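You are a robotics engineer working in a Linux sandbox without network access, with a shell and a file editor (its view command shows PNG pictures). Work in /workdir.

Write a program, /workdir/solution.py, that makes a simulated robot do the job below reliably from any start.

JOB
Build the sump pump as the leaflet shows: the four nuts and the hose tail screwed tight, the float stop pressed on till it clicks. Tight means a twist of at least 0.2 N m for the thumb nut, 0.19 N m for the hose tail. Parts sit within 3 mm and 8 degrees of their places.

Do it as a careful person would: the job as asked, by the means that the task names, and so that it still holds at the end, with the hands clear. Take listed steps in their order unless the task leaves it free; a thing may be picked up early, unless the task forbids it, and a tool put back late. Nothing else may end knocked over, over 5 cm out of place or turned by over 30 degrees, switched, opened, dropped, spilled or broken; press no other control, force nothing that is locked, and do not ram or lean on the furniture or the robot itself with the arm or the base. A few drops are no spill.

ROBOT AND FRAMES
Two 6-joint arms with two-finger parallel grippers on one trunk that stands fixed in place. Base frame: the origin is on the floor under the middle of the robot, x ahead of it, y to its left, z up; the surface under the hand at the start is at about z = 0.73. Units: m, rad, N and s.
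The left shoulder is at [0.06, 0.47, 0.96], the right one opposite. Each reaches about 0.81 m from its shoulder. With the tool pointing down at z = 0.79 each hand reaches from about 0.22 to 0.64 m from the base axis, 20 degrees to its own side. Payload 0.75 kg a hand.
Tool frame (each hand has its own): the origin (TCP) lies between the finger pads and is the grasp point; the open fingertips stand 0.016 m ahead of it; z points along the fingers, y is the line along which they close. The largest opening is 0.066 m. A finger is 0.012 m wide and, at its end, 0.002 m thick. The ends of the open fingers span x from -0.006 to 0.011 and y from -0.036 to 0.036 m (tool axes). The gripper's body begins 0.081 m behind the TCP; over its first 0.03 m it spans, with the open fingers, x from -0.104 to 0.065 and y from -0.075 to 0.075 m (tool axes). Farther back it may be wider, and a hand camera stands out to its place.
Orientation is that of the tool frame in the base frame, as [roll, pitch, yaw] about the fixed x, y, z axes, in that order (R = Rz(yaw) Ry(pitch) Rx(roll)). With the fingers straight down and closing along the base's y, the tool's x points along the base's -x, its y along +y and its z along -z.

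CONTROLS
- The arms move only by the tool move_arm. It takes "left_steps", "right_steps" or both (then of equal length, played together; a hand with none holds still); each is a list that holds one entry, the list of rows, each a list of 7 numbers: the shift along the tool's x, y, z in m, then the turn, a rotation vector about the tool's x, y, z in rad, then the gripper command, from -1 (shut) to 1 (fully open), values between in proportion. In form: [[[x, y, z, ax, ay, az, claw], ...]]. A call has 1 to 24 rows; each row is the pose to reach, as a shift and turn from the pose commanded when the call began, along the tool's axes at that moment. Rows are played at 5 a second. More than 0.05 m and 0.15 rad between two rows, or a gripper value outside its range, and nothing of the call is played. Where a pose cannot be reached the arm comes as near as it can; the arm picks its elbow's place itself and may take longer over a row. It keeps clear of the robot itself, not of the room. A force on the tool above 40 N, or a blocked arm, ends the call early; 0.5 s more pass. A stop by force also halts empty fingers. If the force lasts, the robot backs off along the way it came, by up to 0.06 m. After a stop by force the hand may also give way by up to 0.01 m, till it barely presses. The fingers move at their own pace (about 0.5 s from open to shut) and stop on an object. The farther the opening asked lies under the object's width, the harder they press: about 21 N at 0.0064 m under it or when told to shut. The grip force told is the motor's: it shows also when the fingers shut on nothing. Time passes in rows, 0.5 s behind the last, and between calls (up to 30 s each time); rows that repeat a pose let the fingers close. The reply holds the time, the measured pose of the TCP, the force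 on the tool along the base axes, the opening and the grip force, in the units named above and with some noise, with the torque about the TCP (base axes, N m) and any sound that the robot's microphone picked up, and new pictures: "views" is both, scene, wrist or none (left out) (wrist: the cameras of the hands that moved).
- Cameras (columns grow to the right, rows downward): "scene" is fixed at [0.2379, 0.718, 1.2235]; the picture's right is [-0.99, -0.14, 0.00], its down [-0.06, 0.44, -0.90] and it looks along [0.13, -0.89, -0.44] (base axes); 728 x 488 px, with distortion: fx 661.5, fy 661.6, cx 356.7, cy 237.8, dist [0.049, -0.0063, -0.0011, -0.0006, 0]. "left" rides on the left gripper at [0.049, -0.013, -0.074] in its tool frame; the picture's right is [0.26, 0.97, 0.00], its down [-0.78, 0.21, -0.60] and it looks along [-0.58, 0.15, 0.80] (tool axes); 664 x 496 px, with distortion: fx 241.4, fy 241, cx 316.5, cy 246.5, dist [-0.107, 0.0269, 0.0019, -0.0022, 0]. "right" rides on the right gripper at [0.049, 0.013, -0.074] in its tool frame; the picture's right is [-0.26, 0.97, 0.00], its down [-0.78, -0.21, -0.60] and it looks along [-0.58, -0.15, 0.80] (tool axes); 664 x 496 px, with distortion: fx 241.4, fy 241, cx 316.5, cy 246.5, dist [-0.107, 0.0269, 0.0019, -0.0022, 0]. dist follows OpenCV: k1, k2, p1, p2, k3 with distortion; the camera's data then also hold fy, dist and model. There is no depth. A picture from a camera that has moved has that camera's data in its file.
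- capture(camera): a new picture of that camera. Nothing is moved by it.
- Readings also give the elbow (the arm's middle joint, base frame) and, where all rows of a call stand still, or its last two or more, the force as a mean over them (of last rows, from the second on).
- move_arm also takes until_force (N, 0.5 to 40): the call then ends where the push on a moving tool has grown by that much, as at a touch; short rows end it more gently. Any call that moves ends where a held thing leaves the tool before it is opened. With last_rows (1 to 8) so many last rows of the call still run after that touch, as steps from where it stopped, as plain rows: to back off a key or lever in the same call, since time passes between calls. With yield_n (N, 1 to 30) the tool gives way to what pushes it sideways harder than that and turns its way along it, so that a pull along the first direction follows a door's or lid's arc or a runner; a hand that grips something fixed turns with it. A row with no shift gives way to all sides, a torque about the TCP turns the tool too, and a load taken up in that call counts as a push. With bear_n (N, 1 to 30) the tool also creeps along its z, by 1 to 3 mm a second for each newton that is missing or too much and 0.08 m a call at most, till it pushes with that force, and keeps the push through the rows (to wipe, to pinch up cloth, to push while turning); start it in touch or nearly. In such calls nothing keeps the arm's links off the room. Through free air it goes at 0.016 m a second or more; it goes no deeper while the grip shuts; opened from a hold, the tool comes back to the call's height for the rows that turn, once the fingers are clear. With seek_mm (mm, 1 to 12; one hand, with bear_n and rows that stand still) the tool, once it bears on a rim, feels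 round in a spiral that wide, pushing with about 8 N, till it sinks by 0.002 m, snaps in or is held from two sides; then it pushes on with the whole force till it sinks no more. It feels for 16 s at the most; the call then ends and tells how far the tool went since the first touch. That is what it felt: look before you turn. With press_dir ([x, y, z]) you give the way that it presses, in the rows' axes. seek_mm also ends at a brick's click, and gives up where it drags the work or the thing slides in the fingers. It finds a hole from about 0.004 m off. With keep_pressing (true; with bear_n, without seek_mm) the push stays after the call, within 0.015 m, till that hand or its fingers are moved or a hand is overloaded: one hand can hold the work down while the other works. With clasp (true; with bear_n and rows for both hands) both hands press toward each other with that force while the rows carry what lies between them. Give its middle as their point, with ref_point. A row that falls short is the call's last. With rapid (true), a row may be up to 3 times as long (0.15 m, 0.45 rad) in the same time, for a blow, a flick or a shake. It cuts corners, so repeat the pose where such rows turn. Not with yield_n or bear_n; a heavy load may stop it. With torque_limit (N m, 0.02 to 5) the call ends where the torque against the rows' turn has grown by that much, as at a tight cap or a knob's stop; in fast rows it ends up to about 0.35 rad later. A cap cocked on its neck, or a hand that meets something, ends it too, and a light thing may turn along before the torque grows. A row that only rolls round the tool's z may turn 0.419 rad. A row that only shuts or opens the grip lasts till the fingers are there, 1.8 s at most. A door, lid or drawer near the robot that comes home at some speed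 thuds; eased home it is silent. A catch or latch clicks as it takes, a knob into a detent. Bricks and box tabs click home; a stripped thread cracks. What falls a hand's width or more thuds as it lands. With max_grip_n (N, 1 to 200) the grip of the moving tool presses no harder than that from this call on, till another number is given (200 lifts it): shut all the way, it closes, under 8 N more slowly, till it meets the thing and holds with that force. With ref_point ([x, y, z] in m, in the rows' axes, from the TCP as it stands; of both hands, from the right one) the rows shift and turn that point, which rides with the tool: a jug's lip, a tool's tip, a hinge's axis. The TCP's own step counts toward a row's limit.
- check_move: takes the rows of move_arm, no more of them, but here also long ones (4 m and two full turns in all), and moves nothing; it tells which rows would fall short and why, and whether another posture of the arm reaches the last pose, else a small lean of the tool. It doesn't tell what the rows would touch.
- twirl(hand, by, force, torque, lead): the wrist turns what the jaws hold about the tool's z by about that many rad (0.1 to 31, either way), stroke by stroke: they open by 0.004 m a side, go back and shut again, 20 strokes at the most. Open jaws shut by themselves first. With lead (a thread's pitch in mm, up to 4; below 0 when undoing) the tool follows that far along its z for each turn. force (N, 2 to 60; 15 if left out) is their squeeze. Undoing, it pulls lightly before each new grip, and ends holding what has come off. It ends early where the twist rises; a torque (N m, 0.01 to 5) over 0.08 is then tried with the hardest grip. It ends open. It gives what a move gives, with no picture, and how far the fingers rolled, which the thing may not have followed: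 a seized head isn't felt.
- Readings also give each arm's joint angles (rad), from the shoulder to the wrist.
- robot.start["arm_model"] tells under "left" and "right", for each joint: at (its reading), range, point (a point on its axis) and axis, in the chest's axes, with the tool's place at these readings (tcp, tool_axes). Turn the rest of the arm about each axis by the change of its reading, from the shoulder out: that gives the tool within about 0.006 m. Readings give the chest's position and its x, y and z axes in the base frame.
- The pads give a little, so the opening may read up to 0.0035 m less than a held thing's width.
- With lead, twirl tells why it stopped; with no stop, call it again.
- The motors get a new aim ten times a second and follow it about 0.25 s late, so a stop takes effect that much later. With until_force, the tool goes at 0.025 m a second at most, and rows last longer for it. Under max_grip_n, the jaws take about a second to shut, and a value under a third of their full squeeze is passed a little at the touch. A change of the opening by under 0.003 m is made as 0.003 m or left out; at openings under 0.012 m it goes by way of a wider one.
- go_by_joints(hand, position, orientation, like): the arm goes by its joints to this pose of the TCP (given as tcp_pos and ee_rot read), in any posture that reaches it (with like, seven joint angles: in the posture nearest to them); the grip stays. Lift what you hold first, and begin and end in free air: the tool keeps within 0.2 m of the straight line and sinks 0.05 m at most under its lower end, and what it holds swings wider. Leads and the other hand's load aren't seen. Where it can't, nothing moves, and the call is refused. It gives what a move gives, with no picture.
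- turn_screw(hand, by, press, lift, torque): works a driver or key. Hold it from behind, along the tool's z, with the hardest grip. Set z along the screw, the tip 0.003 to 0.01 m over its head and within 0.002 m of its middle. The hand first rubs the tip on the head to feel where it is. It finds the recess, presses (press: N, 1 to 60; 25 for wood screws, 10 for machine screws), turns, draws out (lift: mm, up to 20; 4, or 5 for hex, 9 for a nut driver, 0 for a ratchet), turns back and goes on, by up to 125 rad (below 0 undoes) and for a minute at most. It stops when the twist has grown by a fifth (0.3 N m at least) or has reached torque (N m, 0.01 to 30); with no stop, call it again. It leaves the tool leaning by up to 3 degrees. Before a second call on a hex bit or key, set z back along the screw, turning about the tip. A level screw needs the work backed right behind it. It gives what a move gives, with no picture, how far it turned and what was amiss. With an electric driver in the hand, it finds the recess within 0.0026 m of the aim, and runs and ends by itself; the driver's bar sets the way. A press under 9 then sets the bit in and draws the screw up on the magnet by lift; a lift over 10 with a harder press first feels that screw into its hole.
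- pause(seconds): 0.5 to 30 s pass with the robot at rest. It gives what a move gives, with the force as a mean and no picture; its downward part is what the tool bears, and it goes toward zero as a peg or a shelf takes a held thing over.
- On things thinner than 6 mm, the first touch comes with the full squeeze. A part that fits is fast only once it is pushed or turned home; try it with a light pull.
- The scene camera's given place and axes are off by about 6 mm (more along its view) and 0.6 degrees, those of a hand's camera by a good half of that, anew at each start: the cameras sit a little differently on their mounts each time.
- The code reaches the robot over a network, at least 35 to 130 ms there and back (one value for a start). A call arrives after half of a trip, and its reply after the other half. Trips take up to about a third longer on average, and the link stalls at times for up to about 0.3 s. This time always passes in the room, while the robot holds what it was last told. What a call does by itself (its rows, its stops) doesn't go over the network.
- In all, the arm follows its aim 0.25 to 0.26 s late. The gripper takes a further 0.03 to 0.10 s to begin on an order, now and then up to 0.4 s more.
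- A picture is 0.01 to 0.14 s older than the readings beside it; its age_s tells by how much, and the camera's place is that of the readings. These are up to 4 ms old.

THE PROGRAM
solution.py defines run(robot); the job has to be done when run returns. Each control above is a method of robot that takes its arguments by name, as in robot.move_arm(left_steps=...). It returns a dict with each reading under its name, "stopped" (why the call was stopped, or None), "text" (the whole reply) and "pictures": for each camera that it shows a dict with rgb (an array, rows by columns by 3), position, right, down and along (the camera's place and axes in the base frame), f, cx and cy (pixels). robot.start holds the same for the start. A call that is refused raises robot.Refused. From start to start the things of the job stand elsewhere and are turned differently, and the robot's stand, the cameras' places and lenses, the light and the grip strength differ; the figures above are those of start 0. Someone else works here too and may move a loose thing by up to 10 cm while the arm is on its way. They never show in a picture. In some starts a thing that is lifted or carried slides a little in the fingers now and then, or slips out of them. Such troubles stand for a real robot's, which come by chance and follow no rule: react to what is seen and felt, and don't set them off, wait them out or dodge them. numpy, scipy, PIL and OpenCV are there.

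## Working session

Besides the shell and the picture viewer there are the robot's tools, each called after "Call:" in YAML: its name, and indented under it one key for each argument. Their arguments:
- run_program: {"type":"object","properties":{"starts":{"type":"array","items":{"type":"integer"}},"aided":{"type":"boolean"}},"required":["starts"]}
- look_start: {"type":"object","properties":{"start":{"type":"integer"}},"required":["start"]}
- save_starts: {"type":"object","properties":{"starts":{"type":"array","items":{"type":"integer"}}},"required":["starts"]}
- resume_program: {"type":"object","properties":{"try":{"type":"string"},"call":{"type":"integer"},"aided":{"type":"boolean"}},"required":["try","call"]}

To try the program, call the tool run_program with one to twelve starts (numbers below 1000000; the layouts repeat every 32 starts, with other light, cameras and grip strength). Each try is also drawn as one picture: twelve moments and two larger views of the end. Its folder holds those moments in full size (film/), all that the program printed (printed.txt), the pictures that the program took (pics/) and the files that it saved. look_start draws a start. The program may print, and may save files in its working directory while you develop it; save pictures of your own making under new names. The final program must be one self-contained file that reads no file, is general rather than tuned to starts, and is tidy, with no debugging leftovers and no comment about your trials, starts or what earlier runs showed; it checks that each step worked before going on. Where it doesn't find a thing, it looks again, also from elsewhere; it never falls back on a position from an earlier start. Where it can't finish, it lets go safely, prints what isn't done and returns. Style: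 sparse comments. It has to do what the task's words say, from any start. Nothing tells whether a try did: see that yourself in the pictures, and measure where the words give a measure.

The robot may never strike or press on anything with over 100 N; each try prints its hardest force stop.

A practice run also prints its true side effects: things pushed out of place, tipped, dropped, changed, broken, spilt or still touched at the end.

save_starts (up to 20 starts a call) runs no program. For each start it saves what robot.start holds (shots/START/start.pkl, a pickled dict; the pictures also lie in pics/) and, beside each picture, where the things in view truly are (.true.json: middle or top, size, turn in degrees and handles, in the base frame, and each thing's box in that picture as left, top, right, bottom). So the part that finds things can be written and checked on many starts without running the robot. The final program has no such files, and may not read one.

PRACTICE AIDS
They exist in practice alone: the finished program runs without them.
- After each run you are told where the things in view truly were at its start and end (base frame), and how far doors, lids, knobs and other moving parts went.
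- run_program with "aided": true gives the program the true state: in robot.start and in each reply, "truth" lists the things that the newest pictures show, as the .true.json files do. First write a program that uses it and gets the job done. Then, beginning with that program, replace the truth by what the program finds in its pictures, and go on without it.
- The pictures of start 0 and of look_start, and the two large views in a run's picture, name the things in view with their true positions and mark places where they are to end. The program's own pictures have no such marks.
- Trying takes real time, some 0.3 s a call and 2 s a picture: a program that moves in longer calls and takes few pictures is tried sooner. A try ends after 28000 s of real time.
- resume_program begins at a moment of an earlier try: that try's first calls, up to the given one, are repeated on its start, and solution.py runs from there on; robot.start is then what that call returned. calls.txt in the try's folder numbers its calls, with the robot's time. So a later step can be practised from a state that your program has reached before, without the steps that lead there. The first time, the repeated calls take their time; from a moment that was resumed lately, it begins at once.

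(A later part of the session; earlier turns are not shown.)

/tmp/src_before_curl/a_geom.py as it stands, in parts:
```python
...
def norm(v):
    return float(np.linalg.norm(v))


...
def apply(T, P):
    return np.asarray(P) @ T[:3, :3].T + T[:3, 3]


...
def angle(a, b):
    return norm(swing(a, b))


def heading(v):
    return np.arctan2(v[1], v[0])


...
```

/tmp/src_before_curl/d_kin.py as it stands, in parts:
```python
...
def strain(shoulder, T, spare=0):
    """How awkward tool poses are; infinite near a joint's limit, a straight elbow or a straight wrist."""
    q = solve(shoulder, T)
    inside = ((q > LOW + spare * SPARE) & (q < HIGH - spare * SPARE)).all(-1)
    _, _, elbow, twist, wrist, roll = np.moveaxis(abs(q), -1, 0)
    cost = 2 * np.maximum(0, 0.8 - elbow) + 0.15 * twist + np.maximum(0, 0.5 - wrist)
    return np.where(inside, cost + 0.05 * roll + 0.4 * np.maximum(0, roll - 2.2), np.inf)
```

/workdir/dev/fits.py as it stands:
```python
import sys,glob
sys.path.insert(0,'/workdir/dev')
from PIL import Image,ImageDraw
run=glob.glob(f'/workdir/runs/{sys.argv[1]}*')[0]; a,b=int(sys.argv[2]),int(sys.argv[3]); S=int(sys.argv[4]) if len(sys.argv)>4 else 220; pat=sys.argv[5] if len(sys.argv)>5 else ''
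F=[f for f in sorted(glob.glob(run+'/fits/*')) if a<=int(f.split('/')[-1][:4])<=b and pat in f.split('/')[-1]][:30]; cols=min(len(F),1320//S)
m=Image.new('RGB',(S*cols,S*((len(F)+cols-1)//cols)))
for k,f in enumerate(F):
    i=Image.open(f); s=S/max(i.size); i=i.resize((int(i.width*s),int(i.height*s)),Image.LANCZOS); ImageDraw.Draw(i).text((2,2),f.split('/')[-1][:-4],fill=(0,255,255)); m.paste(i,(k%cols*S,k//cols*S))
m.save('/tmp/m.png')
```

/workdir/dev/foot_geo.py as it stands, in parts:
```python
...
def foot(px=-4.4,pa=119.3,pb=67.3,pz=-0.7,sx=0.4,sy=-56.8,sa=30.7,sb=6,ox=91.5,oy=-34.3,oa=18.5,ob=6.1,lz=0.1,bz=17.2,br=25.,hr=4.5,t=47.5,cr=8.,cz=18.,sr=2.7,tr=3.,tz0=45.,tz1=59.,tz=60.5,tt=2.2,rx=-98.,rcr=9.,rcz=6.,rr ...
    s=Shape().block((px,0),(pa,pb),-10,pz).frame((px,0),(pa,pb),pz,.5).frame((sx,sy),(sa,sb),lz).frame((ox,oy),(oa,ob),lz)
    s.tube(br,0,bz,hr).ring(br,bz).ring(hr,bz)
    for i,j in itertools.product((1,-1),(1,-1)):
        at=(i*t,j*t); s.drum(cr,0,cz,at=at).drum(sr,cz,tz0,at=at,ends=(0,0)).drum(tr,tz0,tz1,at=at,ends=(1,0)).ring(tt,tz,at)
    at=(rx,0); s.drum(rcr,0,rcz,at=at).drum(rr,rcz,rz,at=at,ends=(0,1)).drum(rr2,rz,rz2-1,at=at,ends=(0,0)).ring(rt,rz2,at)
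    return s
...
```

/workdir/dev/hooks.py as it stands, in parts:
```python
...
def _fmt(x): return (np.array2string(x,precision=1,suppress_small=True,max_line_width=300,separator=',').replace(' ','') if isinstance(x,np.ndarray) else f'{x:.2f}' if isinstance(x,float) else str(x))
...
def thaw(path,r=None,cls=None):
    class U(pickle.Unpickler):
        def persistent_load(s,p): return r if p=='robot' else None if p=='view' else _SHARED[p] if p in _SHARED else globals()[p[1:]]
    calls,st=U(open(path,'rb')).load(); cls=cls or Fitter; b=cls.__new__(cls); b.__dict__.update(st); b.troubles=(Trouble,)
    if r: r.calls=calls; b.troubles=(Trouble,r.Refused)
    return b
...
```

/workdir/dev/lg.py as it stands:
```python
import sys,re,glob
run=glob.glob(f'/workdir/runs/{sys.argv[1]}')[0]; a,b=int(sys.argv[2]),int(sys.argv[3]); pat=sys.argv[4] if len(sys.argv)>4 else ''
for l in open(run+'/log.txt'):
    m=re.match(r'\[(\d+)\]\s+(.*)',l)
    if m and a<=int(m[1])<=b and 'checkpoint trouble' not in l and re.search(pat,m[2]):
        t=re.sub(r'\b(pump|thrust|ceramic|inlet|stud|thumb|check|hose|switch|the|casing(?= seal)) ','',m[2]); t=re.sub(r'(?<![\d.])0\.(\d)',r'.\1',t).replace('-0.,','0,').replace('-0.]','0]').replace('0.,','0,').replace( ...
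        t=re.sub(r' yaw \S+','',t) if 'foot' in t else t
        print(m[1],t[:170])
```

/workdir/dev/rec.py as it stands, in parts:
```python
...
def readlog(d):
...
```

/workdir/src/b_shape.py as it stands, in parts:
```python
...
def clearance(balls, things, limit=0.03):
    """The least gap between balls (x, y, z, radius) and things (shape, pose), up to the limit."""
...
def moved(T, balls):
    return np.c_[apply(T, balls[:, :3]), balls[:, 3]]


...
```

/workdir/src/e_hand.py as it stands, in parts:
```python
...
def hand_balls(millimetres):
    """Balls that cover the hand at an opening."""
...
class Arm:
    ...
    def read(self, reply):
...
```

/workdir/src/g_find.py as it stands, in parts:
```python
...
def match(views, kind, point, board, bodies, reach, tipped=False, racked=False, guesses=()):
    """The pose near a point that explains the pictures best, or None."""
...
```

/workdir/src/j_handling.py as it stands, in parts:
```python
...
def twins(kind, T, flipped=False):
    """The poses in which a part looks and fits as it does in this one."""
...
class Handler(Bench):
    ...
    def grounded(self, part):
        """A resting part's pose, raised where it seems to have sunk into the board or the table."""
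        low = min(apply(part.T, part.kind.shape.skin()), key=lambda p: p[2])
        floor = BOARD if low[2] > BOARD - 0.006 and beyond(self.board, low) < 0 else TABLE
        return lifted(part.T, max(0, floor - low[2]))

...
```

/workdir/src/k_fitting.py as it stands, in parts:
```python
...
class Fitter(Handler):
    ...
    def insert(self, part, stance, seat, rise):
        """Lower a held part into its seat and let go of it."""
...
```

```bash
cd /workdir; python3 dev/lg.py 046_start152 571 700 | grep -v stroke | head -90
```

```text
571 see foot .64 827 col .78 [0,.2,-.5] [0,0,-.1] e -5.5,.7,-1.4 tilt .2/0
571 see washer .79 48 col .98 [-.5,.5,3.] [.3,-.3,0.] e -6.2,.3,1.6 tilt .5/0
571 CHECK washer True [-.5,.5,3.] [.3,-.3,0.]
571 checkpoint 10washer call 571 t 863.10 real 1447 cpu 101
571 PLAN nut .8 direct take right .0 at [440.9,-307.7,742.7] grasp 24 lean 24 w 26 put right .2 at [515.3,-29.4,808.] grasp 24 lean 24 w 26
576 see nut .82 57 col .97 [.6,.7,-.2] [-.2,0,0] e -46.9,-65.8,.4 tilt .1/0
579 see nut .81 79 col .97 [.3,.3,-.4] [.1,.2,0] e -46.7,-65.3,.0 tilt .2/0
582 at [-.8,-.1,-.1]
583 grip 24.50 25.50 33.20
585 see nut .77 66 col .96 [-.2,-.1,-.1] [-.2,.2,0.] e -47.6,-64.3,61.7 tilt .3/0
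585 PLAN nut .2 direct take - put right .2 at [515.3,-29.4,808.] grasp 24 lean 24 w 24
587 see nut .64 66 col .19 [.2,.1,.1] [.3,-.6,0] e 136.4,57.6,85.3 tilt 1.3/0
587 see nut .64 68 col .21 [-.7,-.1,.3] [-.6,2.9,-.5] e 136.3,58.0,85.5 tilt 2.4/0
587 see foot .64 618 col .81 [.8,.5,-1.] [.2,-.2,.5] e -5.1,-.1,-1.0 tilt .2/0
590 see nut .68 66 col .25 [0,0,0.] [0,.1,0.] e 137.6,57.7,79.1 tilt .1/0
590 see foot .64 605 col .82 [.1,.1,0.] [0,0,0.] e -5.0,-.2,-1.0 tilt .2/0
593 start [.1,-.1,7.8] [-.2,-.1,-.1]
594 lower 4.79 [.6,0,1.8] [-1.1,-1.1,.2]
595 lower 1.79 [.5,.1,1.8] [-.1,-.7,2.6]
596 lower -1.21 [.1,.5,1.5] [-3.3,-4.7,11.3]
597 lower -2.50 [.2,.5,1.5] [-4.1,-4.6,10.7]
598 lower -3.48 [.2,.4,1.5] [-4.2,-4.7,11.3]
599 see nut .60 66 col .16 [-.5,0,.2] [0,2.1,0] e 138.8,58.2,68.1 tilt 2.3/0
599 left -2.82 [-.2,.5,1.7] [-.1,2.5,0]
604 see foot .65 687 col .84 [.1,0,.2] [0,0,0] e -4.9,-.3,-.9 tilt .2/0
604 see nut .65 81 col .16 [.3,.6,2.4] [1.7,1.2,0] e 138.8,57.7,69.0 tilt 2.1/0
604 CHECK nut True [.3,.6,2.4] [1.7,1.2,0]
604 WRENCH right 17.22 -88.24 4.01
607 see foot .60 559 col .53 [-.9,-.1,-.3] [.1,-.4,.1] e -5.0,.8,-.3 tilt .4/0
610 see foot .56 540 col .47 [.1,.2,0] [-.1,0,-.1] e -4.7,.7,-.4 tilt .3/0
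622 see foot .69 616 col .71 [.1,.3,.2] [0,0,-.2] e -4.4,.6,-.1 tilt .3/0
622 see nut .13 86 col .00 [-.1,0,-3.5] [.4,.2,0.] e 138.8,59.0,58.6 tilt .4/0
622 see nut .10 89 col .00 [-.3,0,-.9] [-.3,.1,0.] e 138.8,59.2,66.3 tilt .5/0
622 TIGHT nut 0 1 -3.52
623 see foot .68 617 col .71 [0,0,-.2] [0,0,0] e -4.4,.6,-.3 tilt .3/0
623 see nut .10 89 col .00 [-.6,-.7,-.2] [.6,0,0] e 138.1,59.5,66.9 tilt .6/0
623 CHECK nut False [-.6,-.7,-.2] [.6,0,0]
625 see foot .69 508 col .72 [.8,-.1,-.1] [.1,-.1,-.1] e -4.7,-.4,-.1 tilt .1/0
625 see nut .15 54 col .00 [.1,1.2,.3] [-.9,.3,0.] e 139.7,57.7,67.5 tilt .8/0
625 CHECK nut False [.1,1.2,.3] [-.9,.3,0.]
629 inspect nut None
635 inspect nut .80
635 found nut .80 [497.6,-53.8,761.9] .17 False e 119.6,34.2,12.9 tilt .2/0
635 TROUBLE nut fell off
635 PLAN nut 1.0 direct take right .2 at [483.9,-241.,742.4] grasp 24 lean 24 w 26 put right .2 at [516.4,-30.2,809.2] grasp 24 lean 24 w 26
638 see nut .86 66 col .93 [.9,.7,-.3] [0,-.2,0] e -5.0,.7,.1 tilt .2/0
641 see nut .89 93 col .99 [.1,0,-.2] [-.1,0,0.] e -5.0,.7,-.1 tilt .1/0
644 at [1.1,.4,.9]
645 grip 24.70 25.50 33.50
647 see nut .81 65 col .99 [0,-.1,.4] [-.2,0,0] e -3.9,.7,-.3 tilt .2/0
647 PLAN nut .3 direct take - put right .3 at [516.4,-30.2,809.2] grasp 24 lean 24 w 25
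649 see nut .88 65 col .97 [.2,.2,-.2] [.5,0,0.] e -4.7,.4,-.0 tilt .8/1
649 see foot .58 539 col .51 [-.6,-.5,-.3] [0,-.3,.1] e -5.2,.4,-.3 tilt .3/0
655 see nut .88 65 col .97 [.1,.1,-.1] [.2,-.1,0.] e -5.2,.5,-.3 tilt .2/0
655 see foot .57 520 col .50 [.1,.2,-.2] [0,-.1,-.1] e -5.0,.4,-.6 tilt .4/0
656 start [-.1,-.4,9.4] [-.1,-.2,0.]
657 lower 6.39 [.2,-2.2,8.6] [-4.0,-3.6,-1.0]
658 lower 3.39 [-.4,.2,1.2] [-.8,-1.3,-.1]
659 lower .39 [-.3,0,1.1] [-1.4,-2.6,3.1]
660 lower -2.50 [-.1,-.3,.9] [-2.0,-3.6,10.1]
661 lower -4.14 [-.1,-.2,.9] [-2.5,-4.3,10.6]
662 see nut .88 65 col .90 [.1,0,0] [.2,-.2,0] e -4.5,.7,-.1 tilt .3/0
662 left -3.58 [0,-.2,.9] [.3,-.5,0]
666 see foot .59 572 col .51 [0,-.2,.4] [0,0,.1] e -5.2,.3,-.2 tilt .4/0
666 see nut .86 93 col .94 [-.2,-.4,1.2] [.1,-.6,0] e -4.4,.4,.6 tilt .3/0
666 CHECK nut True [-.2,-.4,1.2] [.1,-.6,0]
666 WRENCH right 14.95 88.24 152.41
669 see foot .65 542 col .85 [.4,.6,-.1] [.1,-.1,0.] e -4.6,-.3,-.1 tilt .1/0
673 see foot .64 666 col .87 [.1,-.3,-.5] [0,0,0] e -5.0,-.4,-.6 tilt .1/0
```

```bash
cd /workdir; python3 dev/fits.py 046_start152 585 636 220 nut; cp /tmp/m.png /tmp/m1.png; ls runs/046_start155 runs/046_start155/film; sed -n 55,75p runs/046_start155/calls.txt | cut -c1-200; python3 - <<'E'
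import sys; sys.path.insert(0,'dev')
from rec import *
L=readlog('runs/046_start155')
for c in range(56,70):
    r=L[c][2]
    print(c,L[c][0],r.get('t'),r.get('left_tcp_pos'),r.get('left_ee_rot'),r.get('left_wrist_force'),r.get('right_tcp_pos'),r['files'])
print(L[64][1]); print(L[64][2]['text'])
E
```

```text
runs/046_start155:
calls.txt
ck_near.pkl
ck_survey.pkl
ck_trouble145.pkl
ck_trouble147.pkl
ck_trouble148.pkl
ck_trouble149.pkl
ck_trouble225.pkl
ck_trouble335.pkl
ck_trouble390.pkl
ck_trouble64.pkl
film
film.png
fits
fits.pkl
log.pkl
log.txt
pics
printed.txt
solution.py
truth.pkl

runs/046_start155/film:
00_0s.png
01_28s.png
02_51s.png
03_84s.png
04_143s.png
05_180s.png
06_235s.png
07_301s.png
08_371s.png
09_497s.png
10_628s.png
11_749s.png
55 134.9 s move_arm
56 140.4 s move_arm
57 140.5 s capture
58 142.6 s move_arm
59 142.7 s capture
60 144.2 s move_arm
61 145.4 s move_arm
62 147.8 s move_arm
63 147.9 s capture
64 151.0 s move_arm
65 152.0 s move_arm
66 152.9 s go_by_joints
67 155.5 s move_arm
68 155.6 s capture
69 159.9 s move_arm
70 160.0 s capture
71 163.3 s move_arm
72 163.4 s capture
73 165.9 s move_arm
74 166.0 s capture
75 169.0 s move_arm
56 move_arm 140.4 [0.5957, 0.0445, 0.866] [-3.14, 0.607, 2.356] [-4.5, 2.0, 0.0] [0.3325, -0.4684, 0.9818] {}
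57 capture None None None None None {'left': 'runs/046_start155/pics/073_left.png'}
58 move_arm 142.6 [0.5925, 0.0436, 0.8269] [3.136, 0.62, 2.353] [0.4, 0.7, 1.4] [0.3328, -0.4683, 0.9822] {}
59 capture None None None None None {'left': 'runs/046_start155/pics/076_left.png'}
60 move_arm 144.2 [0.5926, 0.0439, 0.8056] [-3.141, 0.632, 2.36] [0.1, 0.4, 0.6] [0.3327, -0.4683, 0.9826] {}
61 move_arm 145.4 [0.5929, 0.0438, 0.8044] [-3.137, 0.637, 2.363] [-0.6, -0.1, 3.4] [0.3329, -0.4683, 0.9828] {}
62 move_arm 147.8 [0.5836, 0.053, 0.807] [-3.119, 0.546, 2.374] [13.5, -10.8, -16.8] [0.333, -0.4683, 0.9831] {}
63 capture None None None None None {'left': 'runs/046_start155/pics/080_left.png'}
64 move_arm 151.0 [0.4534, 0.0971, 0.8135] [3.103, 0.233, 2.325] [-1.9, 1.4, -0.8] [0.3331, -0.4681, 0.9835] {}
65 move_arm 152.0 [0.4584, 0.089, 0.8325] [3.105, 0.262, 2.323] [0.9, -1.1, -0.9] [0.3332, -0.4681, 0.9835] {}
66 go_by_joints 152.9 [0.4586, 0.0879, 0.8333] [3.108, 0.266, 2.325] [1.7, -0.5, 0.2] [0.3332, -0.4681, 0.9835] {}
67 move_arm 155.5 [0.4183, 0.0412, 0.8995] [-3.096, -0.185, 2.899] [-4.0, 3.3, -0.4] [0.3331, -0.4681, 0.9835] {}
68 capture None None None None None {'left': 'runs/046_start155/pics/086_left.png'}
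69 move_arm 159.9 [0.362, 0.0188, 0.9146] [-3.065, 0.295, -1.635] [1.6, -0.8, -0.6] [0.3331, -0.4681, 0.9835] {}
{'left_steps': [[[0.02481344350537018, -0.007987412725219745, 0.016438296018180476, 0.010216833112802129, 0.05597311002745138, 0.0019750279552553916, -1.0], [0.04962688701074025, -0.01597482545043971, 0.0328765920363609, 0.020433666225604365, 0.11194622005490269, 0.0039500559105107615, -1.0], [0.05392180668665103, -0.03625671720177326, 0.019900093459903567, 0.031110551896168608, 0.1404578989233452, 0.020284126417486958, -1.0], [0.05944370480518857, -0.055714168215907967, 0.006216018440941717, 0.0404253210619521, 0.16879456336386572, 0.03712584928493755, -1.0], [0.06615821819057544, -0.07425521341956404, -0.008109538668819027, 0.04837669028462551, 0.19689829416335936, 0.05447205073096885, -1.0], [0.0740250728998798, -0.09179318434943301, -0.02300684982263307, 0.05496542456569599, 0.22471057295719427, 0.07231854029363577, -1.0], [0.08299836678860295, -0.1082472385423699, -0.038402879492486386, 0.06019439930194753, 0.2521723664543945, 0.09066008624598072, -1.0], [0.09302688608204313, -0.12354285438140633, -0.05422163484643616, 0.06406866003724929, 0.2792242161282449, 0.1094903924465824, -1.0], [0.10405445384113088, -0.1376122881136742, -0.07038453796287014, 0.06659547962932667, 0.3058063333736161, 0.12880207681161387, -1.0], [0.11602030800401941, -0.15039498999415435, -0.08681081799771784, 0.06778441243667022, 0.3318587001013481, 0.14858665159869225, -1.0], [0.12233494977999604, -0.15628695440839319, -0.09509698438946934, 0.06788079345880356, 0.3446674345881479, 0.15865331374969377, -1.0], [0.12233494977999604, -0.15628695440839313, -0.09509698438946934, 0.06788079345880356, 0.3446674345881479, 0.15865331374969377, -1.0]]]}
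t: 151.0
left_tcp_pos: [0.4534, 0.0971, 0.8135]
left_ee_rot: [3.103, 0.233, 2.325]
left_wrist_force: [-1.9, 1.4, -0.8]
left_moment: [0.03, 0.02, 0.02]
left_grip_width: 0.0
left_grip_force: 25.5
left_joint angles: [0.768, 0.679, 0.0, 1.407, -0.037, 0.822, -0.024]
left_elbow: [0.229, 0.3069, 1.156]
right_tcp_pos: [0.3331, -0.4681, 0.9835]
right_ee_rot: [3.126, 0.03, -3.123]
right_wrist_force: [0.6, -0.2, -0.1]
right_moment: [-0.02, 0.01, -0.02]
right_grip_width: 0.0659
right_grip_force: 0.0
right_joint angles: [-0.005, -0.265, 0.0, 2.114, 0.017, 1.264, -0.03]
right_elbow: [0.039, -0.4699, 1.265]
left joints allow a turn about the tool's z of: [2.967, -2.967]
chest position: [-0.0, 0.0, 0.9601]
chest axes: [[1.0, 0.0, 0.0], [0.0, 1.0, 0.0], [0.0, 0.0, 1.0]]
stops so far: 1
stopped in row 12 (left hand): the arm was blocked; the commanded pose is now the measured one
```

View /tmp/m1.png

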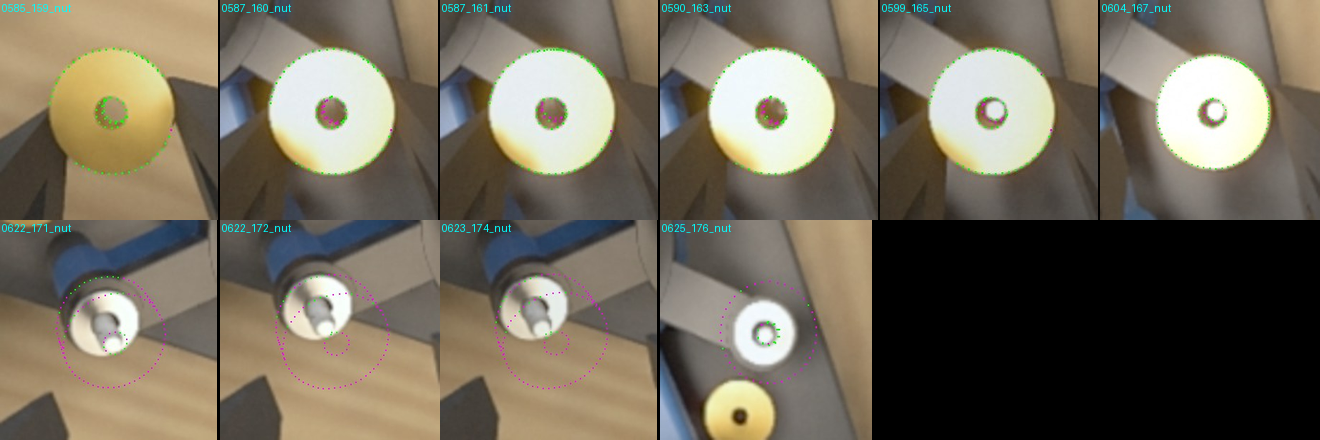

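```bash
cd /workdir; cat > /tmp/t.py <<'E'
import sys,glob,re,numpy as np; sys.path.insert(0,'/workdir/dev')
from rec import *
for run in sorted(glob.glob('/workdir/runs/04[2-6]_start*')):
    try: L=readlog(run); txt=open(run+'/log.txt').read().split('\n')
    except Exception: continue
    o=[]
    for l in txt:
        m=re.match(r'\[(\d+)\]\s+grip (\S+) (\S+)',l)
        if not m: continue
        c=int(m[1])
        if c+1>=len(L) or L[c+1][0]!='move_arm': continue
        n='left' if 'left_steps' in L[c+1][1] else 'right'
        rows=np.array(L[c+1][1][n+'_steps'][0]); want=np.linalg.norm(rows[-1,:3]); a,b=L[c][2],L[c+1][2]
        if want<0.005 or rows[-1,6]>-0.99: continue
        got=b[n+'_tcp_pos'][2]-a[n+'_tcp_pos'][2]
        if got<want-0.015: o.append(f"c{c} w{m[3]} want {want*1e3:.0f} got {got*1e3:.0f} F{b[n+'_wrist_force']}")
    if o: print(run[-12:],o)
E
python3 /tmp/t.py | cut -c1-250;  python3 dev/lg.py 046_start152 604 622; python3 dev/lg.py 046_start152 700 1500 'TROUBLE|PLAN|found|checkpoint' | head -50
```

```text
/043_start69 ['c65 w8.00 want 71 got 56 F[-0.2, -0.8, -2.2]', 'c173 w16.80 want 85 got 66 F[1.7, -0.5, -0.5]', 'c216 w17.80 want 80 got 62 F[-0.6, 0.3, -1.3]', 'c265 w24.80 want 84 got 62 F[-0.5, 1.6, -2.3]', 'c308 w5.00 want 73 got 56 F[0.4, -0.2, -
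/043_start74 ['c63 w52.60 want 40 got 0 F[11.6, 9.0, 0.2]', 'c150 w57.80 want 75 got 59 F[0.8, 0.2, -1.8]', 'c236 w17.80 want 81 got 65 F[0.0, 0.9, -2.4]', 'c354 w57.80 want 91 got 68 F[-0.4, 0.5, -8.1]', 'c519 w17.80 want 82 got 62 F[-0.7, 0.5, -1.4
/043_start76 ['c385 w11.20 want 77 got 55 F[0.0, -0.3, -2.6]', 'c456 w24.80 want 84 got 56 F[1.6, 1.1, -2.2]', 'c498 w5.00 want 70 got 54 F[-0.7, -1.1, -1.9]', 'c532 w5.00 want 67 got 46 F[0.2, -0.1, -2.0]']
/043_start78 ['c66 w52.60 want 31 got 1 F[6.8, 8.7, -0.8]', 'c90 w8.00 want 81 got 60 F[0.4, 0.4, -1.9]', 'c165 w16.80 want 83 got 62 F[-0.5, 0.6, -1.0]', 'c215 w17.80 want 89 got 73 F[-0.2, 0.0, -2.4]', 'c261 w24.80 want 76 got 59 F[-0.2, -1.4, -2.7
/043_start79 ['c64 w52.60 want 43 got 0 F[12.1, 10.8, -0.1]', 'c86 w8.00 want 80 got 57 F[-1.2, 0.2, -1.7]', 'c120 w57.80 want 66 got 47 F[4.8, -1.5, -2.4]', 'c159 w16.80 want 75 got 58 F[1.9, -0.7, -1.4]', 'c389 w57.80 want 96 got 60 F[3.7, -0.1, -6
/043_start82 ['c93 w57.80 want 73 got 49 F[-0.1, -0.8, -2.1]', 'c131 w16.80 want 79 got 61 F[0.4, 0.7, -0.6]', 'c220 w24.80 want 71 got 53 F[1.1, 0.9, -1.9]', 'c290 w57.80 want 76 got 55 F[0.2, 0.7, -7.7]', 'c1179 w9.60 want 69 got 45 F[1.8, 3.5, -1.
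/043_start84 ['c120 w57.80 want 79 got 58 F[-0.3, -0.9, -2.0]', 'c159 w16.80 want 81 got 53 F[0.5, 0.8, -1.2]', 'c209 w17.80 want 82 got 58 F[-0.5, -0.3, -2.7]', 'c334 w5.00 want 82 got 63 F[1.3, 2.0, -1.4]', 'c381 w57.80 want 67 got 49 F[1.6, 0.4, -
/043_start87 ['c65 w52.60 want 29 got -1 F[7.9, 10.7, 0.1]', 'c85 w8.00 want 83 got 54 F[0.7, 0.7, -1.4]', 'c140 w57.80 want 74 got 59 F[0.6, 0.0, -0.7]', 'c182 w16.80 want 89 got 57 F[0.5, 0.1, -1.8]', 'c312 w24.80 want 79 got 54 F[4.5, 3.0, -1.9]']
/043_start88 ['c67 w52.60 want 25 got 0 F[9.0, 11.6, -0.5]', 'c86 w8.00 want 68 got 52 F[-0.7, 0.0, -1.1]', 'c120 w57.80 want 85 got 58 F[-0.8, 0.1, -2.1]', 'c230 w17.80 want 78 got 58 F[-1.4, -0.6, -3.5]', 'c268 w24.80 want 76 got 49 F[0.2, -0.4, -2
/043_start91 ['c62 w8.00 want 72 got 48 F[0.8, -0.2, -2.0]', 'c177 w57.80 want 70 got 54 F[-0.5, -0.8, -1.7]', 'c214 w16.80 want 70 got 52 F[-0.7, 0.1, -1.5]', 'c405 w57.80 want 85 got 69 F[0.4, 0.5, -7.3]', 'c757 w25.50 want 71 got 54 F[1.7, -2.0, -
/043_start94 ['c113 w57.80 want 83 got 63 F[-0.8, 0.1, -2.3]', 'c150 w16.80 want 89 got 60 F[-0.9, -0.1, -1.9]', 'c217 w17.80 want 81 got 66 F[0.0, -0.5, -2.1]', 'c303 w5.00 want 71 got 50 F[-0.4, -0.3, -0.7]', 'c332 w57.80 want 79 got 54 F[0.4, -0.3
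044_start102 ['c65 w52.60 want 27 got -0 F[1.4, -2.9, 2.9]', 'c132 w57.80 want 81 got 60 F[0.1, 0.6, -0.9]', 'c174 w16.80 want 86 got 64 F[0.3, 1.0, -2.3]', 'c342 w57.80 want 70 got 47 F[0.9, -0.4, -7.2]', 'c382 w17.80 want 77 got 61 F[-0.3, 0.1, -2.
044_start103 ['c63 w8.00 want 85 got 62 F[0.3, 1.3, -1.3]', 'c137 w16.80 want 79 got 63 F[0.0, 0.6, -1.2]', 'c442 w17.80 want 76 got 54 F[0.0, 0.4, -1.0]', 'c955 w41.00 want 81 got 52 F[0.0, 1.1, -0.5]']
044_start105 ['c61 w8.00 want 80 got 55 F[0.9, 2.1, -0.8]', 'c134 w16.80 want 91 got 61 F[0.9, -0.4, -1.8]', 'c244 w11.20 want 70 got 53 F[-0.5, -0.4, -2.9]', 'c316 w24.80 want 78 got 60 F[0.0, 0.2, -2.1]', 'c356 w5.00 want 75 got 57 F[0.4, 0.4, -0.9
044_start112 ['c62 w52.60 want 23 got -0 F[10.1, -13.5, -0.1]', 'c82 w8.00 want 80 got 63 F[-0.5, -0.6, -1.4]', 'c146 w16.80 want 87 got 62 F[0.2, 0.0, -1.6]', 'c261 w24.80 want 79 got 53 F[-0.7, -0.8, -2.4]', 'c300 w5.00 want 70 got 54 F[-0.1, 0.6, 
044_start115 ['c167 w16.80 want 72 got 56 F[-0.1, -0.8, -1.5]', 'c256 w24.80 want 75 got 58 F[0.3, -0.5, -1.6]', 'c294 w5.00 want 65 got 49 F[-0.7, -0.5, -2.3]', 'c334 w57.80 want 67 got 50 F[0.0, -0.2, -7.3]', 'c620 w25.50 want 84 got 66 F[-0.9, -1.
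044_start117 ['c64 w52.60 want 38 got 0 F[10.8, 9.4, -0.5]', 'c85 w8.00 want 78 got 56 F[0.9, 1.0, -2.2]', 'c162 w16.80 want 80 got 62 F[0.4, 0.4, -2.1]', 'c251 w24.80 want 83 got 58 F[-0.1, 0.0, -2.0]', 'c322 w57.80 want 77 got 50 F[1.0, 0.5, -7.5]'
044_start118 ['c205 w17.80 want 74 got 57 F[-0.3, -0.6, -3.1]', 'c253 w24.80 want 80 got 64 F[0.4, 0.3, -2.6]', 'c392 w17.80 want 72 got 57 F[-0.2, -0.5, -2.9]', 'c420 w17.80 want 75 got 58 F[-0.2, -0.1, -2.0]']
044_start121 ['c491 w25.50 want 75 got 50 F[-0.3, -0.3, -0.9]', 'c749 w25.50 want 84 got 66 F[-0.2, 0.7, -1.4]']
044_start122 ['c70 w8.00 want 78 got 53 F[0.9, -0.3, -1.3]', 'c183 w17.80 want 77 got 62 F[0.8, -0.1, -2.1]', 'c309 w57.80 want 77 got 54 F[0.4, 0.2, -6.5]', 'c416 w17.80 want 77 got 61 F[0.4, -0.3, -2.0]', 'c882 w25.50 want 87 got 64 F[0.3, -0.1, -1
/044_start96 ['c67 w8.00 want 76 got 57 F[-0.5, 0.6, -0.7]', 'c209 w17.80 want 75 got 57 F[-0.2, 0.4, -3.1]', 'c288 w5.00 want 70 got 52 F[-0.5, 0.9, -0.9]', 'c316 w57.80 want 70 got 53 F[0.8, 0.3, -6.9]', 'c352 w17.80 want 83 got 61 F[0.7, -0.1, -1.
/044_start99 ['c65 w8.00 want 78 got 59 F[0.0, 0.0, -1.0]', 'c176 w17.80 want 76 got 56 F[0.0, 0.1, -2.7]', 'c309 w57.80 want 80 got 57 F[0.8, 0.4, -7.7]', 'c349 w17.80 want 74 got 57 F[1.0, 1.7, -1.0]', 'c591 w25.50 want 83 got 66 F[0.1, 0.5, -2.8]'
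045_start100 ['c64 w52.60 want 32 got -0 F[12.9, -3.8, 0.1]', 'c164 w16.80 want 85 got 67 F[0.2, 0.6, -1.4]', 'c288 w5.00 want 71 got 48 F[0.3, 0.2, -1.6]', 'c324 w57.80 want 78 got 46 F[0.9, 1.1, -8.2]', 'c363 w17.80 want 76 got 57 F[-1.1, -0.7, -1.
045_start101 ['c65 w8.00 want 73 got 55 F[0.3, 0.2, -1.5]', 'c182 w16.80 want 85 got 64 F[1.4, -0.3, -1.0]', 'c222 w17.80 want 78 got 59 F[-0.2, 0.5, -3.3]', 'c348 w57.80 want 71 got 54 F[0.5, -0.1, -6.8]', 'c415 w17.80 want 84 got 60 F[0.4, -0.2, -1
045_start108 ['c103 w57.80 want 81 got 64 F[0.1, -1.2, -1.2]', 'c144 w16.80 want 81 got 60 F[-0.4, 0.4, -1.7]', 'c186 w11.20 want 86 got 61 F[1.5, 0.0, -3.2]', 'c208 w17.80 want 86 got 65 F[0.8, 0.0, -2.7]', 'c249 w24.80 want 83 got 56 F[2.0, 0.8, -2
045_start111 ['c66 w52.60 want 39 got -0 F[12.5, 10.5, 0.2]', 'c86 w8.00 want 73 got 57 F[-0.6, 0.5, -2.0]', 'c124 w57.80 want 66 got 49 F[1.6, -2.3, -1.6]', 'c160 w16.80 want 78 got 59 F[1.0, -1.2, -1.5]', 'c341 w5.00 want 69 got 53 F[0.5, 0.0, -1.1
045_start119 ['c64 w52.60 want 24 got -1 F[8.0, 11.1, -4.8]', 'c120 w57.80 want 88 got 66 F[0.6, -0.1, -2.4]', 'c160 w16.80 want 83 got 57 F[-0.2, 0.5, -2.1]', 'c277 w24.80 want 72 got 56 F[0.0, 0.6, -2.4]', 'c314 w5.00 want 77 got 53 F[-0.2, 0.6, -1
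045_start120 ['c64 w52.60 want 26 got -0 F[9.6, 9.5, -5.5]', 'c296 w5.00 want 79 got 57 F[0.7, -0.2, -2.0]', 'c337 w57.80 want 78 got 51 F[1.0, 0.6, -8.7]', 'c362 w57.80 want 84 got 54 F[0.9, -0.1, -8.2]', 'c400 w17.80 want 74 got 55 F[0.0, 0.4, -1.9
045_start123 ['c66 w8.00 want 69 got 51 F[0.1, 0.3, -2.4]', 'c100 w57.80 want 79 got 57 F[0.5, 0.2, -1.9]', 'c180 w17.80 want 77 got 59 F[-0.4, -0.6, -3.2]', 'c222 w24.80 want 81 got 59 F[-0.5, -0.3, -2.0]', 'c467 w8.00 want 93 got 74 F[-0.5, -0.6, -
045_start124 ['c176 w17.80 want 71 got 52 F[0.2, -1.4, -2.4]', 'c264 w5.00 want 67 got 51 F[0.4, 0.1, -1.6]', 'c343 w17.80 want 77 got 61 F[-1.3, -0.9, -0.6]', 'c431 w17.80 want 74 got 55 F[-0.1, 0.0, -1.7]', 'c1018 w41.00 want 91 got 66 F[-0.6, 0.4,
045_start127 ['c62 w52.60 want 26 got -0 F[9.2, 1.0, 0.9]', 'c82 w8.00 want 86 got 56 F[0.5, -1.1, -1.8]', 'c169 w16.80 want 73 got 51 F[0.0, -0.2, -1.6]', 'c375 w57.80 want 84 got 50 F[0.5, 0.0, -6.8]', 'c412 w17.80 want 86 got 59 F[-0.8, -0.1, -0.9
045_start145 ['c65 w8.00 want 80 got 55 F[0.1, 1.0, -1.5]', 'c171 w16.80 want 74 got 50 F[1.8, 0.9, -2.4]', 'c239 w11.20 want 85 got 61 F[1.4, -1.3, -2.1]', 'c386 w57.80 want 77 got 51 F[0.5, 0.2, -7.9]', 'c423 w17.80 want 72 got 54 F[1.1, 1.2, -1.6]
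/045_start97 ['c67 w52.60 want 26 got -1 F[-13.1, -21.6, 10.4]', 'c354 w57.80 want 75 got 58 F[1.1, -0.1, -7.4]', 'c559 w17.80 want 34 got 5 F[-0.3, 0.9, -17.9]', 'c644 w17.80 want 32 got 3 F[6.2, -9.5, -11.3]', 'c695 w17.80 want 94 got 29 F[0.6, 0.4
/045_start98 ['c65 w52.60 want 45 got 3 F[9.4, 12.4, 0.2]', 'c170 w16.80 want 80 got 63 F[-0.6, -0.3, -1.9]', 'c249 w24.80 want 82 got 67 F[-0.6, 0.4, -2.0]', 'c327 w57.80 want 66 got 49 F[0.3, -0.2, -6.6]', 'c397 w17.80 want 74 got 59 F[0.8, -0.6, -
046_start129 ['c63 w52.60 want 22 got -1 F[-9.1, -20.2, 6.9]', 'c86 w8.00 want 74 got 57 F[0.8, 1.2, -2.8]', 'c125 w57.80 want 84 got 66 F[1.1, -0.5, -1.6]', 'c305 w5.00 want 75 got 58 F[0.6, 0.4, -1.8]', 'c336 w57.80 want 78 got 59 F[0.7, -0.3, -6.7
046_start130 ['c69 w52.60 want 40 got -0 F[12.9, 10.7, -6.6]', 'c90 w8.00 want 83 got 61 F[0.0, -0.3, -1.1]', 'c303 w5.00 want 71 got 54 F[0.1, -0.5, -0.8]', 'c382 w17.80 want 23 got 0 F[0.6, 1.6, -1.2]', 'c413 w17.80 want 73 got 52 F[-1.0, -0.1, -1.
046_start132 ['c63 w52.60 want 33 got -0 F[12.5, -5.0, -2.6]', 'c163 w16.80 want 83 got 61 F[-0.8, -0.3, -1.7]', 'c195 w17.80 want 85 got 61 F[0.0, -0.7, -2.5]', 'c240 w24.80 want 84 got 64 F[0.0, -0.3, -2.0]', 'c320 w57.80 want 80 got 47 F[0.5, 0.4,
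046_start133 ['c67 w8.00 want 75 got 56 F[0.0, -0.8, -1.3]', 'c271 w24.80 want 77 got 59 F[4.2, 2.0, -1.0]', 'c378 w17.80 want 76 got 57 F[0.0, -0.4, -1.4]', 'c471 w17.80 want 80 got 54 F[1.4, 0.2, -1.2]', 'c999 w41.00 want 87 got 71 F[-0.2, 0.8, -2.
046_start140 ['c65 w25.50 want 75 got 57 F[0.7, -0.3, -2.0]', 'c88 w52.60 want 43 got 1 F[12.4, 7.6, -6.1]', 'c113 w8.00 want 90 got 66 F[0.8, 0.7, -2.0]', 'c251 w17.80 want 88 got 66 F[0.9, -0.5, -2.4]', 'c460 w17.80 want 49 got 27 F[0.3, -0.2, -1.8
046_start142 ['c89 w52.60 want 40 got -1 F[12.3, 11.9, -6.6]', 'c232 w17.80 want 97 got 77 F[0.0, 0.4, -3.3]', 'c359 w57.80 want 75 got 50 F[1.3, -0.9, -6.8]', 'c402 w17.80 want 77 got 55 F[0.4, 0.2, -1.2]', 'c503 w17.80 want 69 got 18 F[0.7, -0.4, 0
046_start143 ['c65 w52.60 want 39 got 0 F[8.2, 11.0, 0.4]', 'c84 w8.00 want 76 got 50 F[-0.6, -0.1, -1.6]', 'c190 w16.80 want 72 got 57 F[0.5, -1.0, -1.7]', 'c308 w24.80 want 83 got 34 F[-0.9, -0.8, -1.4]', 'c451 w57.80 want 79 got 55 F[-0.1, 0.9, -7
046_start151 ['c91 w52.60 want 42 got -2 F[6.1, 15.1, -0.1]', 'c113 w8.00 want 71 got 54 F[0.5, 0.5, -0.9]', 'c144 w57.80 want 77 got 59 F[2.8, -1.8, -1.2]', 'c184 w16.80 want 78 got 57 F[-0.4, 0.5, -0.5]', 'c225 w36.00 want 87 got 63 F[1.1, 0.7, -3.
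046_start152 ['c66 w52.60 want 24 got -0 F[8.8, 9.4, -0.5]', 'c124 w57.80 want 79 got 58 F[-0.1, 0.5, -1.4]', 'c256 w24.80 want 84 got 58 F[1.4, 1.0, -2.5]', 'c298 w5.00 want 70 got 53 F[-0.3, 0.0, -0.5]', 'c339 w57.80 want 75 got 48 F[0.7, -0.1, -7.
046_start155 ['c61 w8.00 want 76 got 3 F[13.5, -10.8, -16.8]', 'c141 w8.00 want 52 got 16 F[1.9, -5.0, -16.3]', 'c384 w8.00 want 82 got 57 F[0.4, -0.3, -1.2]']
046_start159 ['c111 w52.60 want 42 got -0 F[11.8, 11.0, -1.2]', 'c423 w57.80 want 71 got 47 F[-0.2, -0.1, -8.7]', 'c462 w17.80 want 79 got 57 F[-0.5, 0.4, -1.9]', 'c511 w17.80 want 70 got 55 F[-0.1, -0.7, -1.1]', 'c632 w17.80 want 22 got 0 F[3.3, -3.
046_start177 ['c67 w8.00 want 72 got 51 F[0.5, -0.2, -1.7]', 'c300 w24.80 want 79 got 58 F[1.0, 0.1, -2.4]', 'c342 w5.00 want 74 got 54 F[1.0, 0.3, -1.7]', 'c384 w57.80 want 65 got 46 F[1.2, -0.5, -7.6]', 'c514 w17.80 want 68 got 51 F[0.8, -0.7, -1.4
604 see foot .65 687 col .84 [.1,0,.2] [0,0,0] e -4.9,-.3,-.9 tilt .2/0
604 see nut .65 81 col .16 [.3,.6,2.4] [1.7,1.2,0] e 138.8,57.7,69.0 tilt 2.1/0
604 CHECK nut True [.3,.6,2.4] [1.7,1.2,0]
604 WRENCH right 17.22 -88.24 4.01
607 see foot .60 559 col .53 [-.9,-.1,-.3] [.1,-.4,.1] e -5.0,.8,-.3 tilt .4/0
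610 see foot .56 540 col .47 [.1,.2,0] [-.1,0,-.1] e -4.7,.7,-.4 tilt .3/0
616 stroke 0 .01 23.90 [.4,-.7,-3.] [-2.8,-2.4,-.2] 0
617 stroke 1 .06 9.50 [2.8,-.9,1.] [-1.1,-1.0,-.7] 1.60
622 see foot .69 616 col .71 [.1,.3,.2] [0,0,-.2] e -4.4,.6,-.1 tilt .3/0
622 see nut .13 86 col .00 [-.1,0,-3.5] [.4,.2,0.] e 138.8,59.0,58.6 tilt .4/0
622 see nut .10 89 col .00 [-.3,0,-.9] [-.3,.1,0.] e 138.8,59.2,66.3 tilt .5/0
622 TIGHT nut 0 1 -3.52
779 checkpoint 11nut call 779 t 1178.30 real 2012 cpu 114
779 PLAN nut .7 direct take left .0 at [373.6,-88.5,742.3] grasp 24 lean 24 w 26 put left .0 at [421.4,61.3,808.3] grasp 24 lean 24 w 26
793 PLAN nut .0 direct take - put left .0 at [421.4,61.3,808.3] grasp 24 lean 24 w 24
908 checkpoint 12nut call 908 t 1383.30 real 2373 cpu 120
908 PLAN nut None
908 TROUBLE no way was found to move nut
913 found nut .65 [494.5,-58.5,762.6] 7.99 True e -23.5,-24.5,-48.4 tilt 8.0/0
913 PLAN nut None
913 TROUBLE no way was found to move nut
917 found nut .67 [494.1,-57.9,761.9] .15 False e -23.9,-23.9,-49.1 tilt .2/0
917 PLAN nut None
917 TROUBLE no way was found to move nut
921 found nut .72 [494.,-57.9,761.9] .12 False e -24.0,-23.9,-49.1 tilt .1/0
921 PLAN nut None
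921 TROUBLE no way was found to move nut
925 found nut .71 [493.8,-58.,761.8] .14 False e -24.2,-24.0,-49.2 tilt .1/0
925 PLAN nut None
925 TROUBLE no way was found to move nut
929 found nut .75 [494.,-57.9,761.9] .06 False e -24.0,-23.9,-49.1 tilt .1/0
929 PLAN nut None
929 TROUBLE no way was found to move nut
982 found nut .78 [494.,-58.,762.] .04 False e -24.0,-24.0,-49.0 tilt .0/0
982 PLAN nut None
982 TROUBLE no way was found to move nut
1036 found nut .79 [493.8,-57.9,761.9] .12 False e -24.2,-23.9,-49.1 tilt .1/0
1036 PLAN nut None
1036 TROUBLE no way was found to move nut
```

```bash
cd /workdir; export OMP_NUM_THREADS=1 OPENBLAS_NUM_THREADS=1; cat > /tmp/t.py <<'E'
exec(open('/workdir/dev/xarm.py').read())
b=thaw('/workdir/runs/046_start152/ck_trouble921.pkl')
p=[p for p in b.parts if p.kind is NUT and p.place is None]
for q in p: print(q.lost,q.unsure,_fmt(apply(inv(b.foot.T),q.T[:3,3])*1e3), q.T[2,2])
print(_fmt(b.foot.T[:3,3]*1e3),heading(b.foot.T[:3,0])/DEG)
part=min(p,key=lambda q:norm(q.middle-b.foot.middle)); part.T=b.grounded(part)
things=b.things(part); R=[]
for arm in b.arms:
  for hold,width,cost in NUT.grasps:
    for T in twins(NUT,part.T):
        tool=T@hold
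        s=strain(arm.shoulder,tool)
        if s==np.inf or tool[2,2]>-.1: continue
        balls=moved(tool,hand_balls(int(width/MM+8)))
        rooms=[clearance(balls+(0,0,h,0),things,.02) for h in (0,.01,.025,.04,.06)]
        R.append((min(rooms),arm.name,angle(tool[:3,2],-Z)/DEG,s,np.array(rooms)*1e3,_fmt(inv(b.foot.T)[:3,:3]@tool[:3,2])))
for r in sorted(R,key=lambda r:-r[0])[:8]: print(*map(_fmt,r))
print()
for r in sorted(R,key=lambda r:-r[4][0])[:8]: print(*map(_fmt,r))
E
python3 /tmp/t.py; ls runs/046_start152/pics | tail -3; python3 dev/fits.py 046_start152 913 1100 330 nut
```

```text
False False [141.1,30.6,-11.4] 0.9999914207146815
False True [70.9,28.,1.4] 0.9999978775169148
[467.3,13.6,753.3] -91.07270293139888
-0.00 right 36.12 0.3 [-3.3,-3.5,-3.5,-3.,4.6] [-0.5,-0.3,-0.8]
-0.00 right 48.09 0.3 [-3.6,-3.6,-3.6,-2.,6.] [-0.7,0.2,-0.7]
-0.00 right 48.11 0.3 [-3.6,-3.6,-3.6,-3.2,3.9] [-0.7,-0.,-0.7]
-0.00 right 36.12 0.3 [-3.6,-3.7,-3.7,-3.,4.6] [-0.5,-0.3,-0.8]
-0.00 right 48.12 0.4 [-3.7,-3.7,-3.5,-3.4,3.8] [-0.6,-0.4,-0.7]
-0.00 right 36.11 0.2 [-3.7,-3.8,-3.6,-2.7,4.6] [-0.6,-0.,-0.8]
-0.00 right 48.12 0.3 [-3.3,-3.6,-3.8,-3.3,3.8] [-0.6,-0.4,-0.7]
-0.00 right 24.12 0.3 [-3.8,-3.8,-3.4,-2.8,5.2] [-0.4,-0.2,-0.9]

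-0.00 right 36.12 0.3 [-3.3,-3.5,-3.5,-3.,4.6] [-0.5,-0.3,-0.8]
-0.00 right 48.12 0.3 [-3.3,-3.6,-3.8,-3.3,3.8] [-0.6,-0.4,-0.7]
-0.00 right 0.12 0.6 [-3.3,-3.8,-3.8,-2.7,4.5] [-0.,0.,-1.]
-0.00 right 48.09 0.3 [-3.6,-3.6,-3.6,-2.,6.] [-0.7,0.2,-0.7]
-0.00 right 24.11 0.2 [-3.6,-3.8,-3.7,-2.5,5.5] [-0.4,-0.,-0.9]
-0.00 right 36.12 0.3 [-3.6,-3.7,-3.7,-3.,4.6] [-0.5,-0.3,-0.8]
-0.00 right 48.11 0.3 [-3.6,-3.6,-3.6,-3.2,3.9] [-0.7,-0.,-0.7]
-0.00 right 24.11 0.1 [-3.7,-3.9,-3.2,-2.7,5.5] [-0.4,-0.,-0.9]
996_right.png
998_right.json
998_right.pngTraceback (most recent call last):
  File "/workdir/dev/fits.py", line 6, in <module>
    m=Image.new('RGB',(S*cols,S*((len(F)+cols-1)//cols)))
                                 ~~~~~~~~~~~~~~~^^~~~~
ZeroDivisionError: integer division or modulo by zero
```

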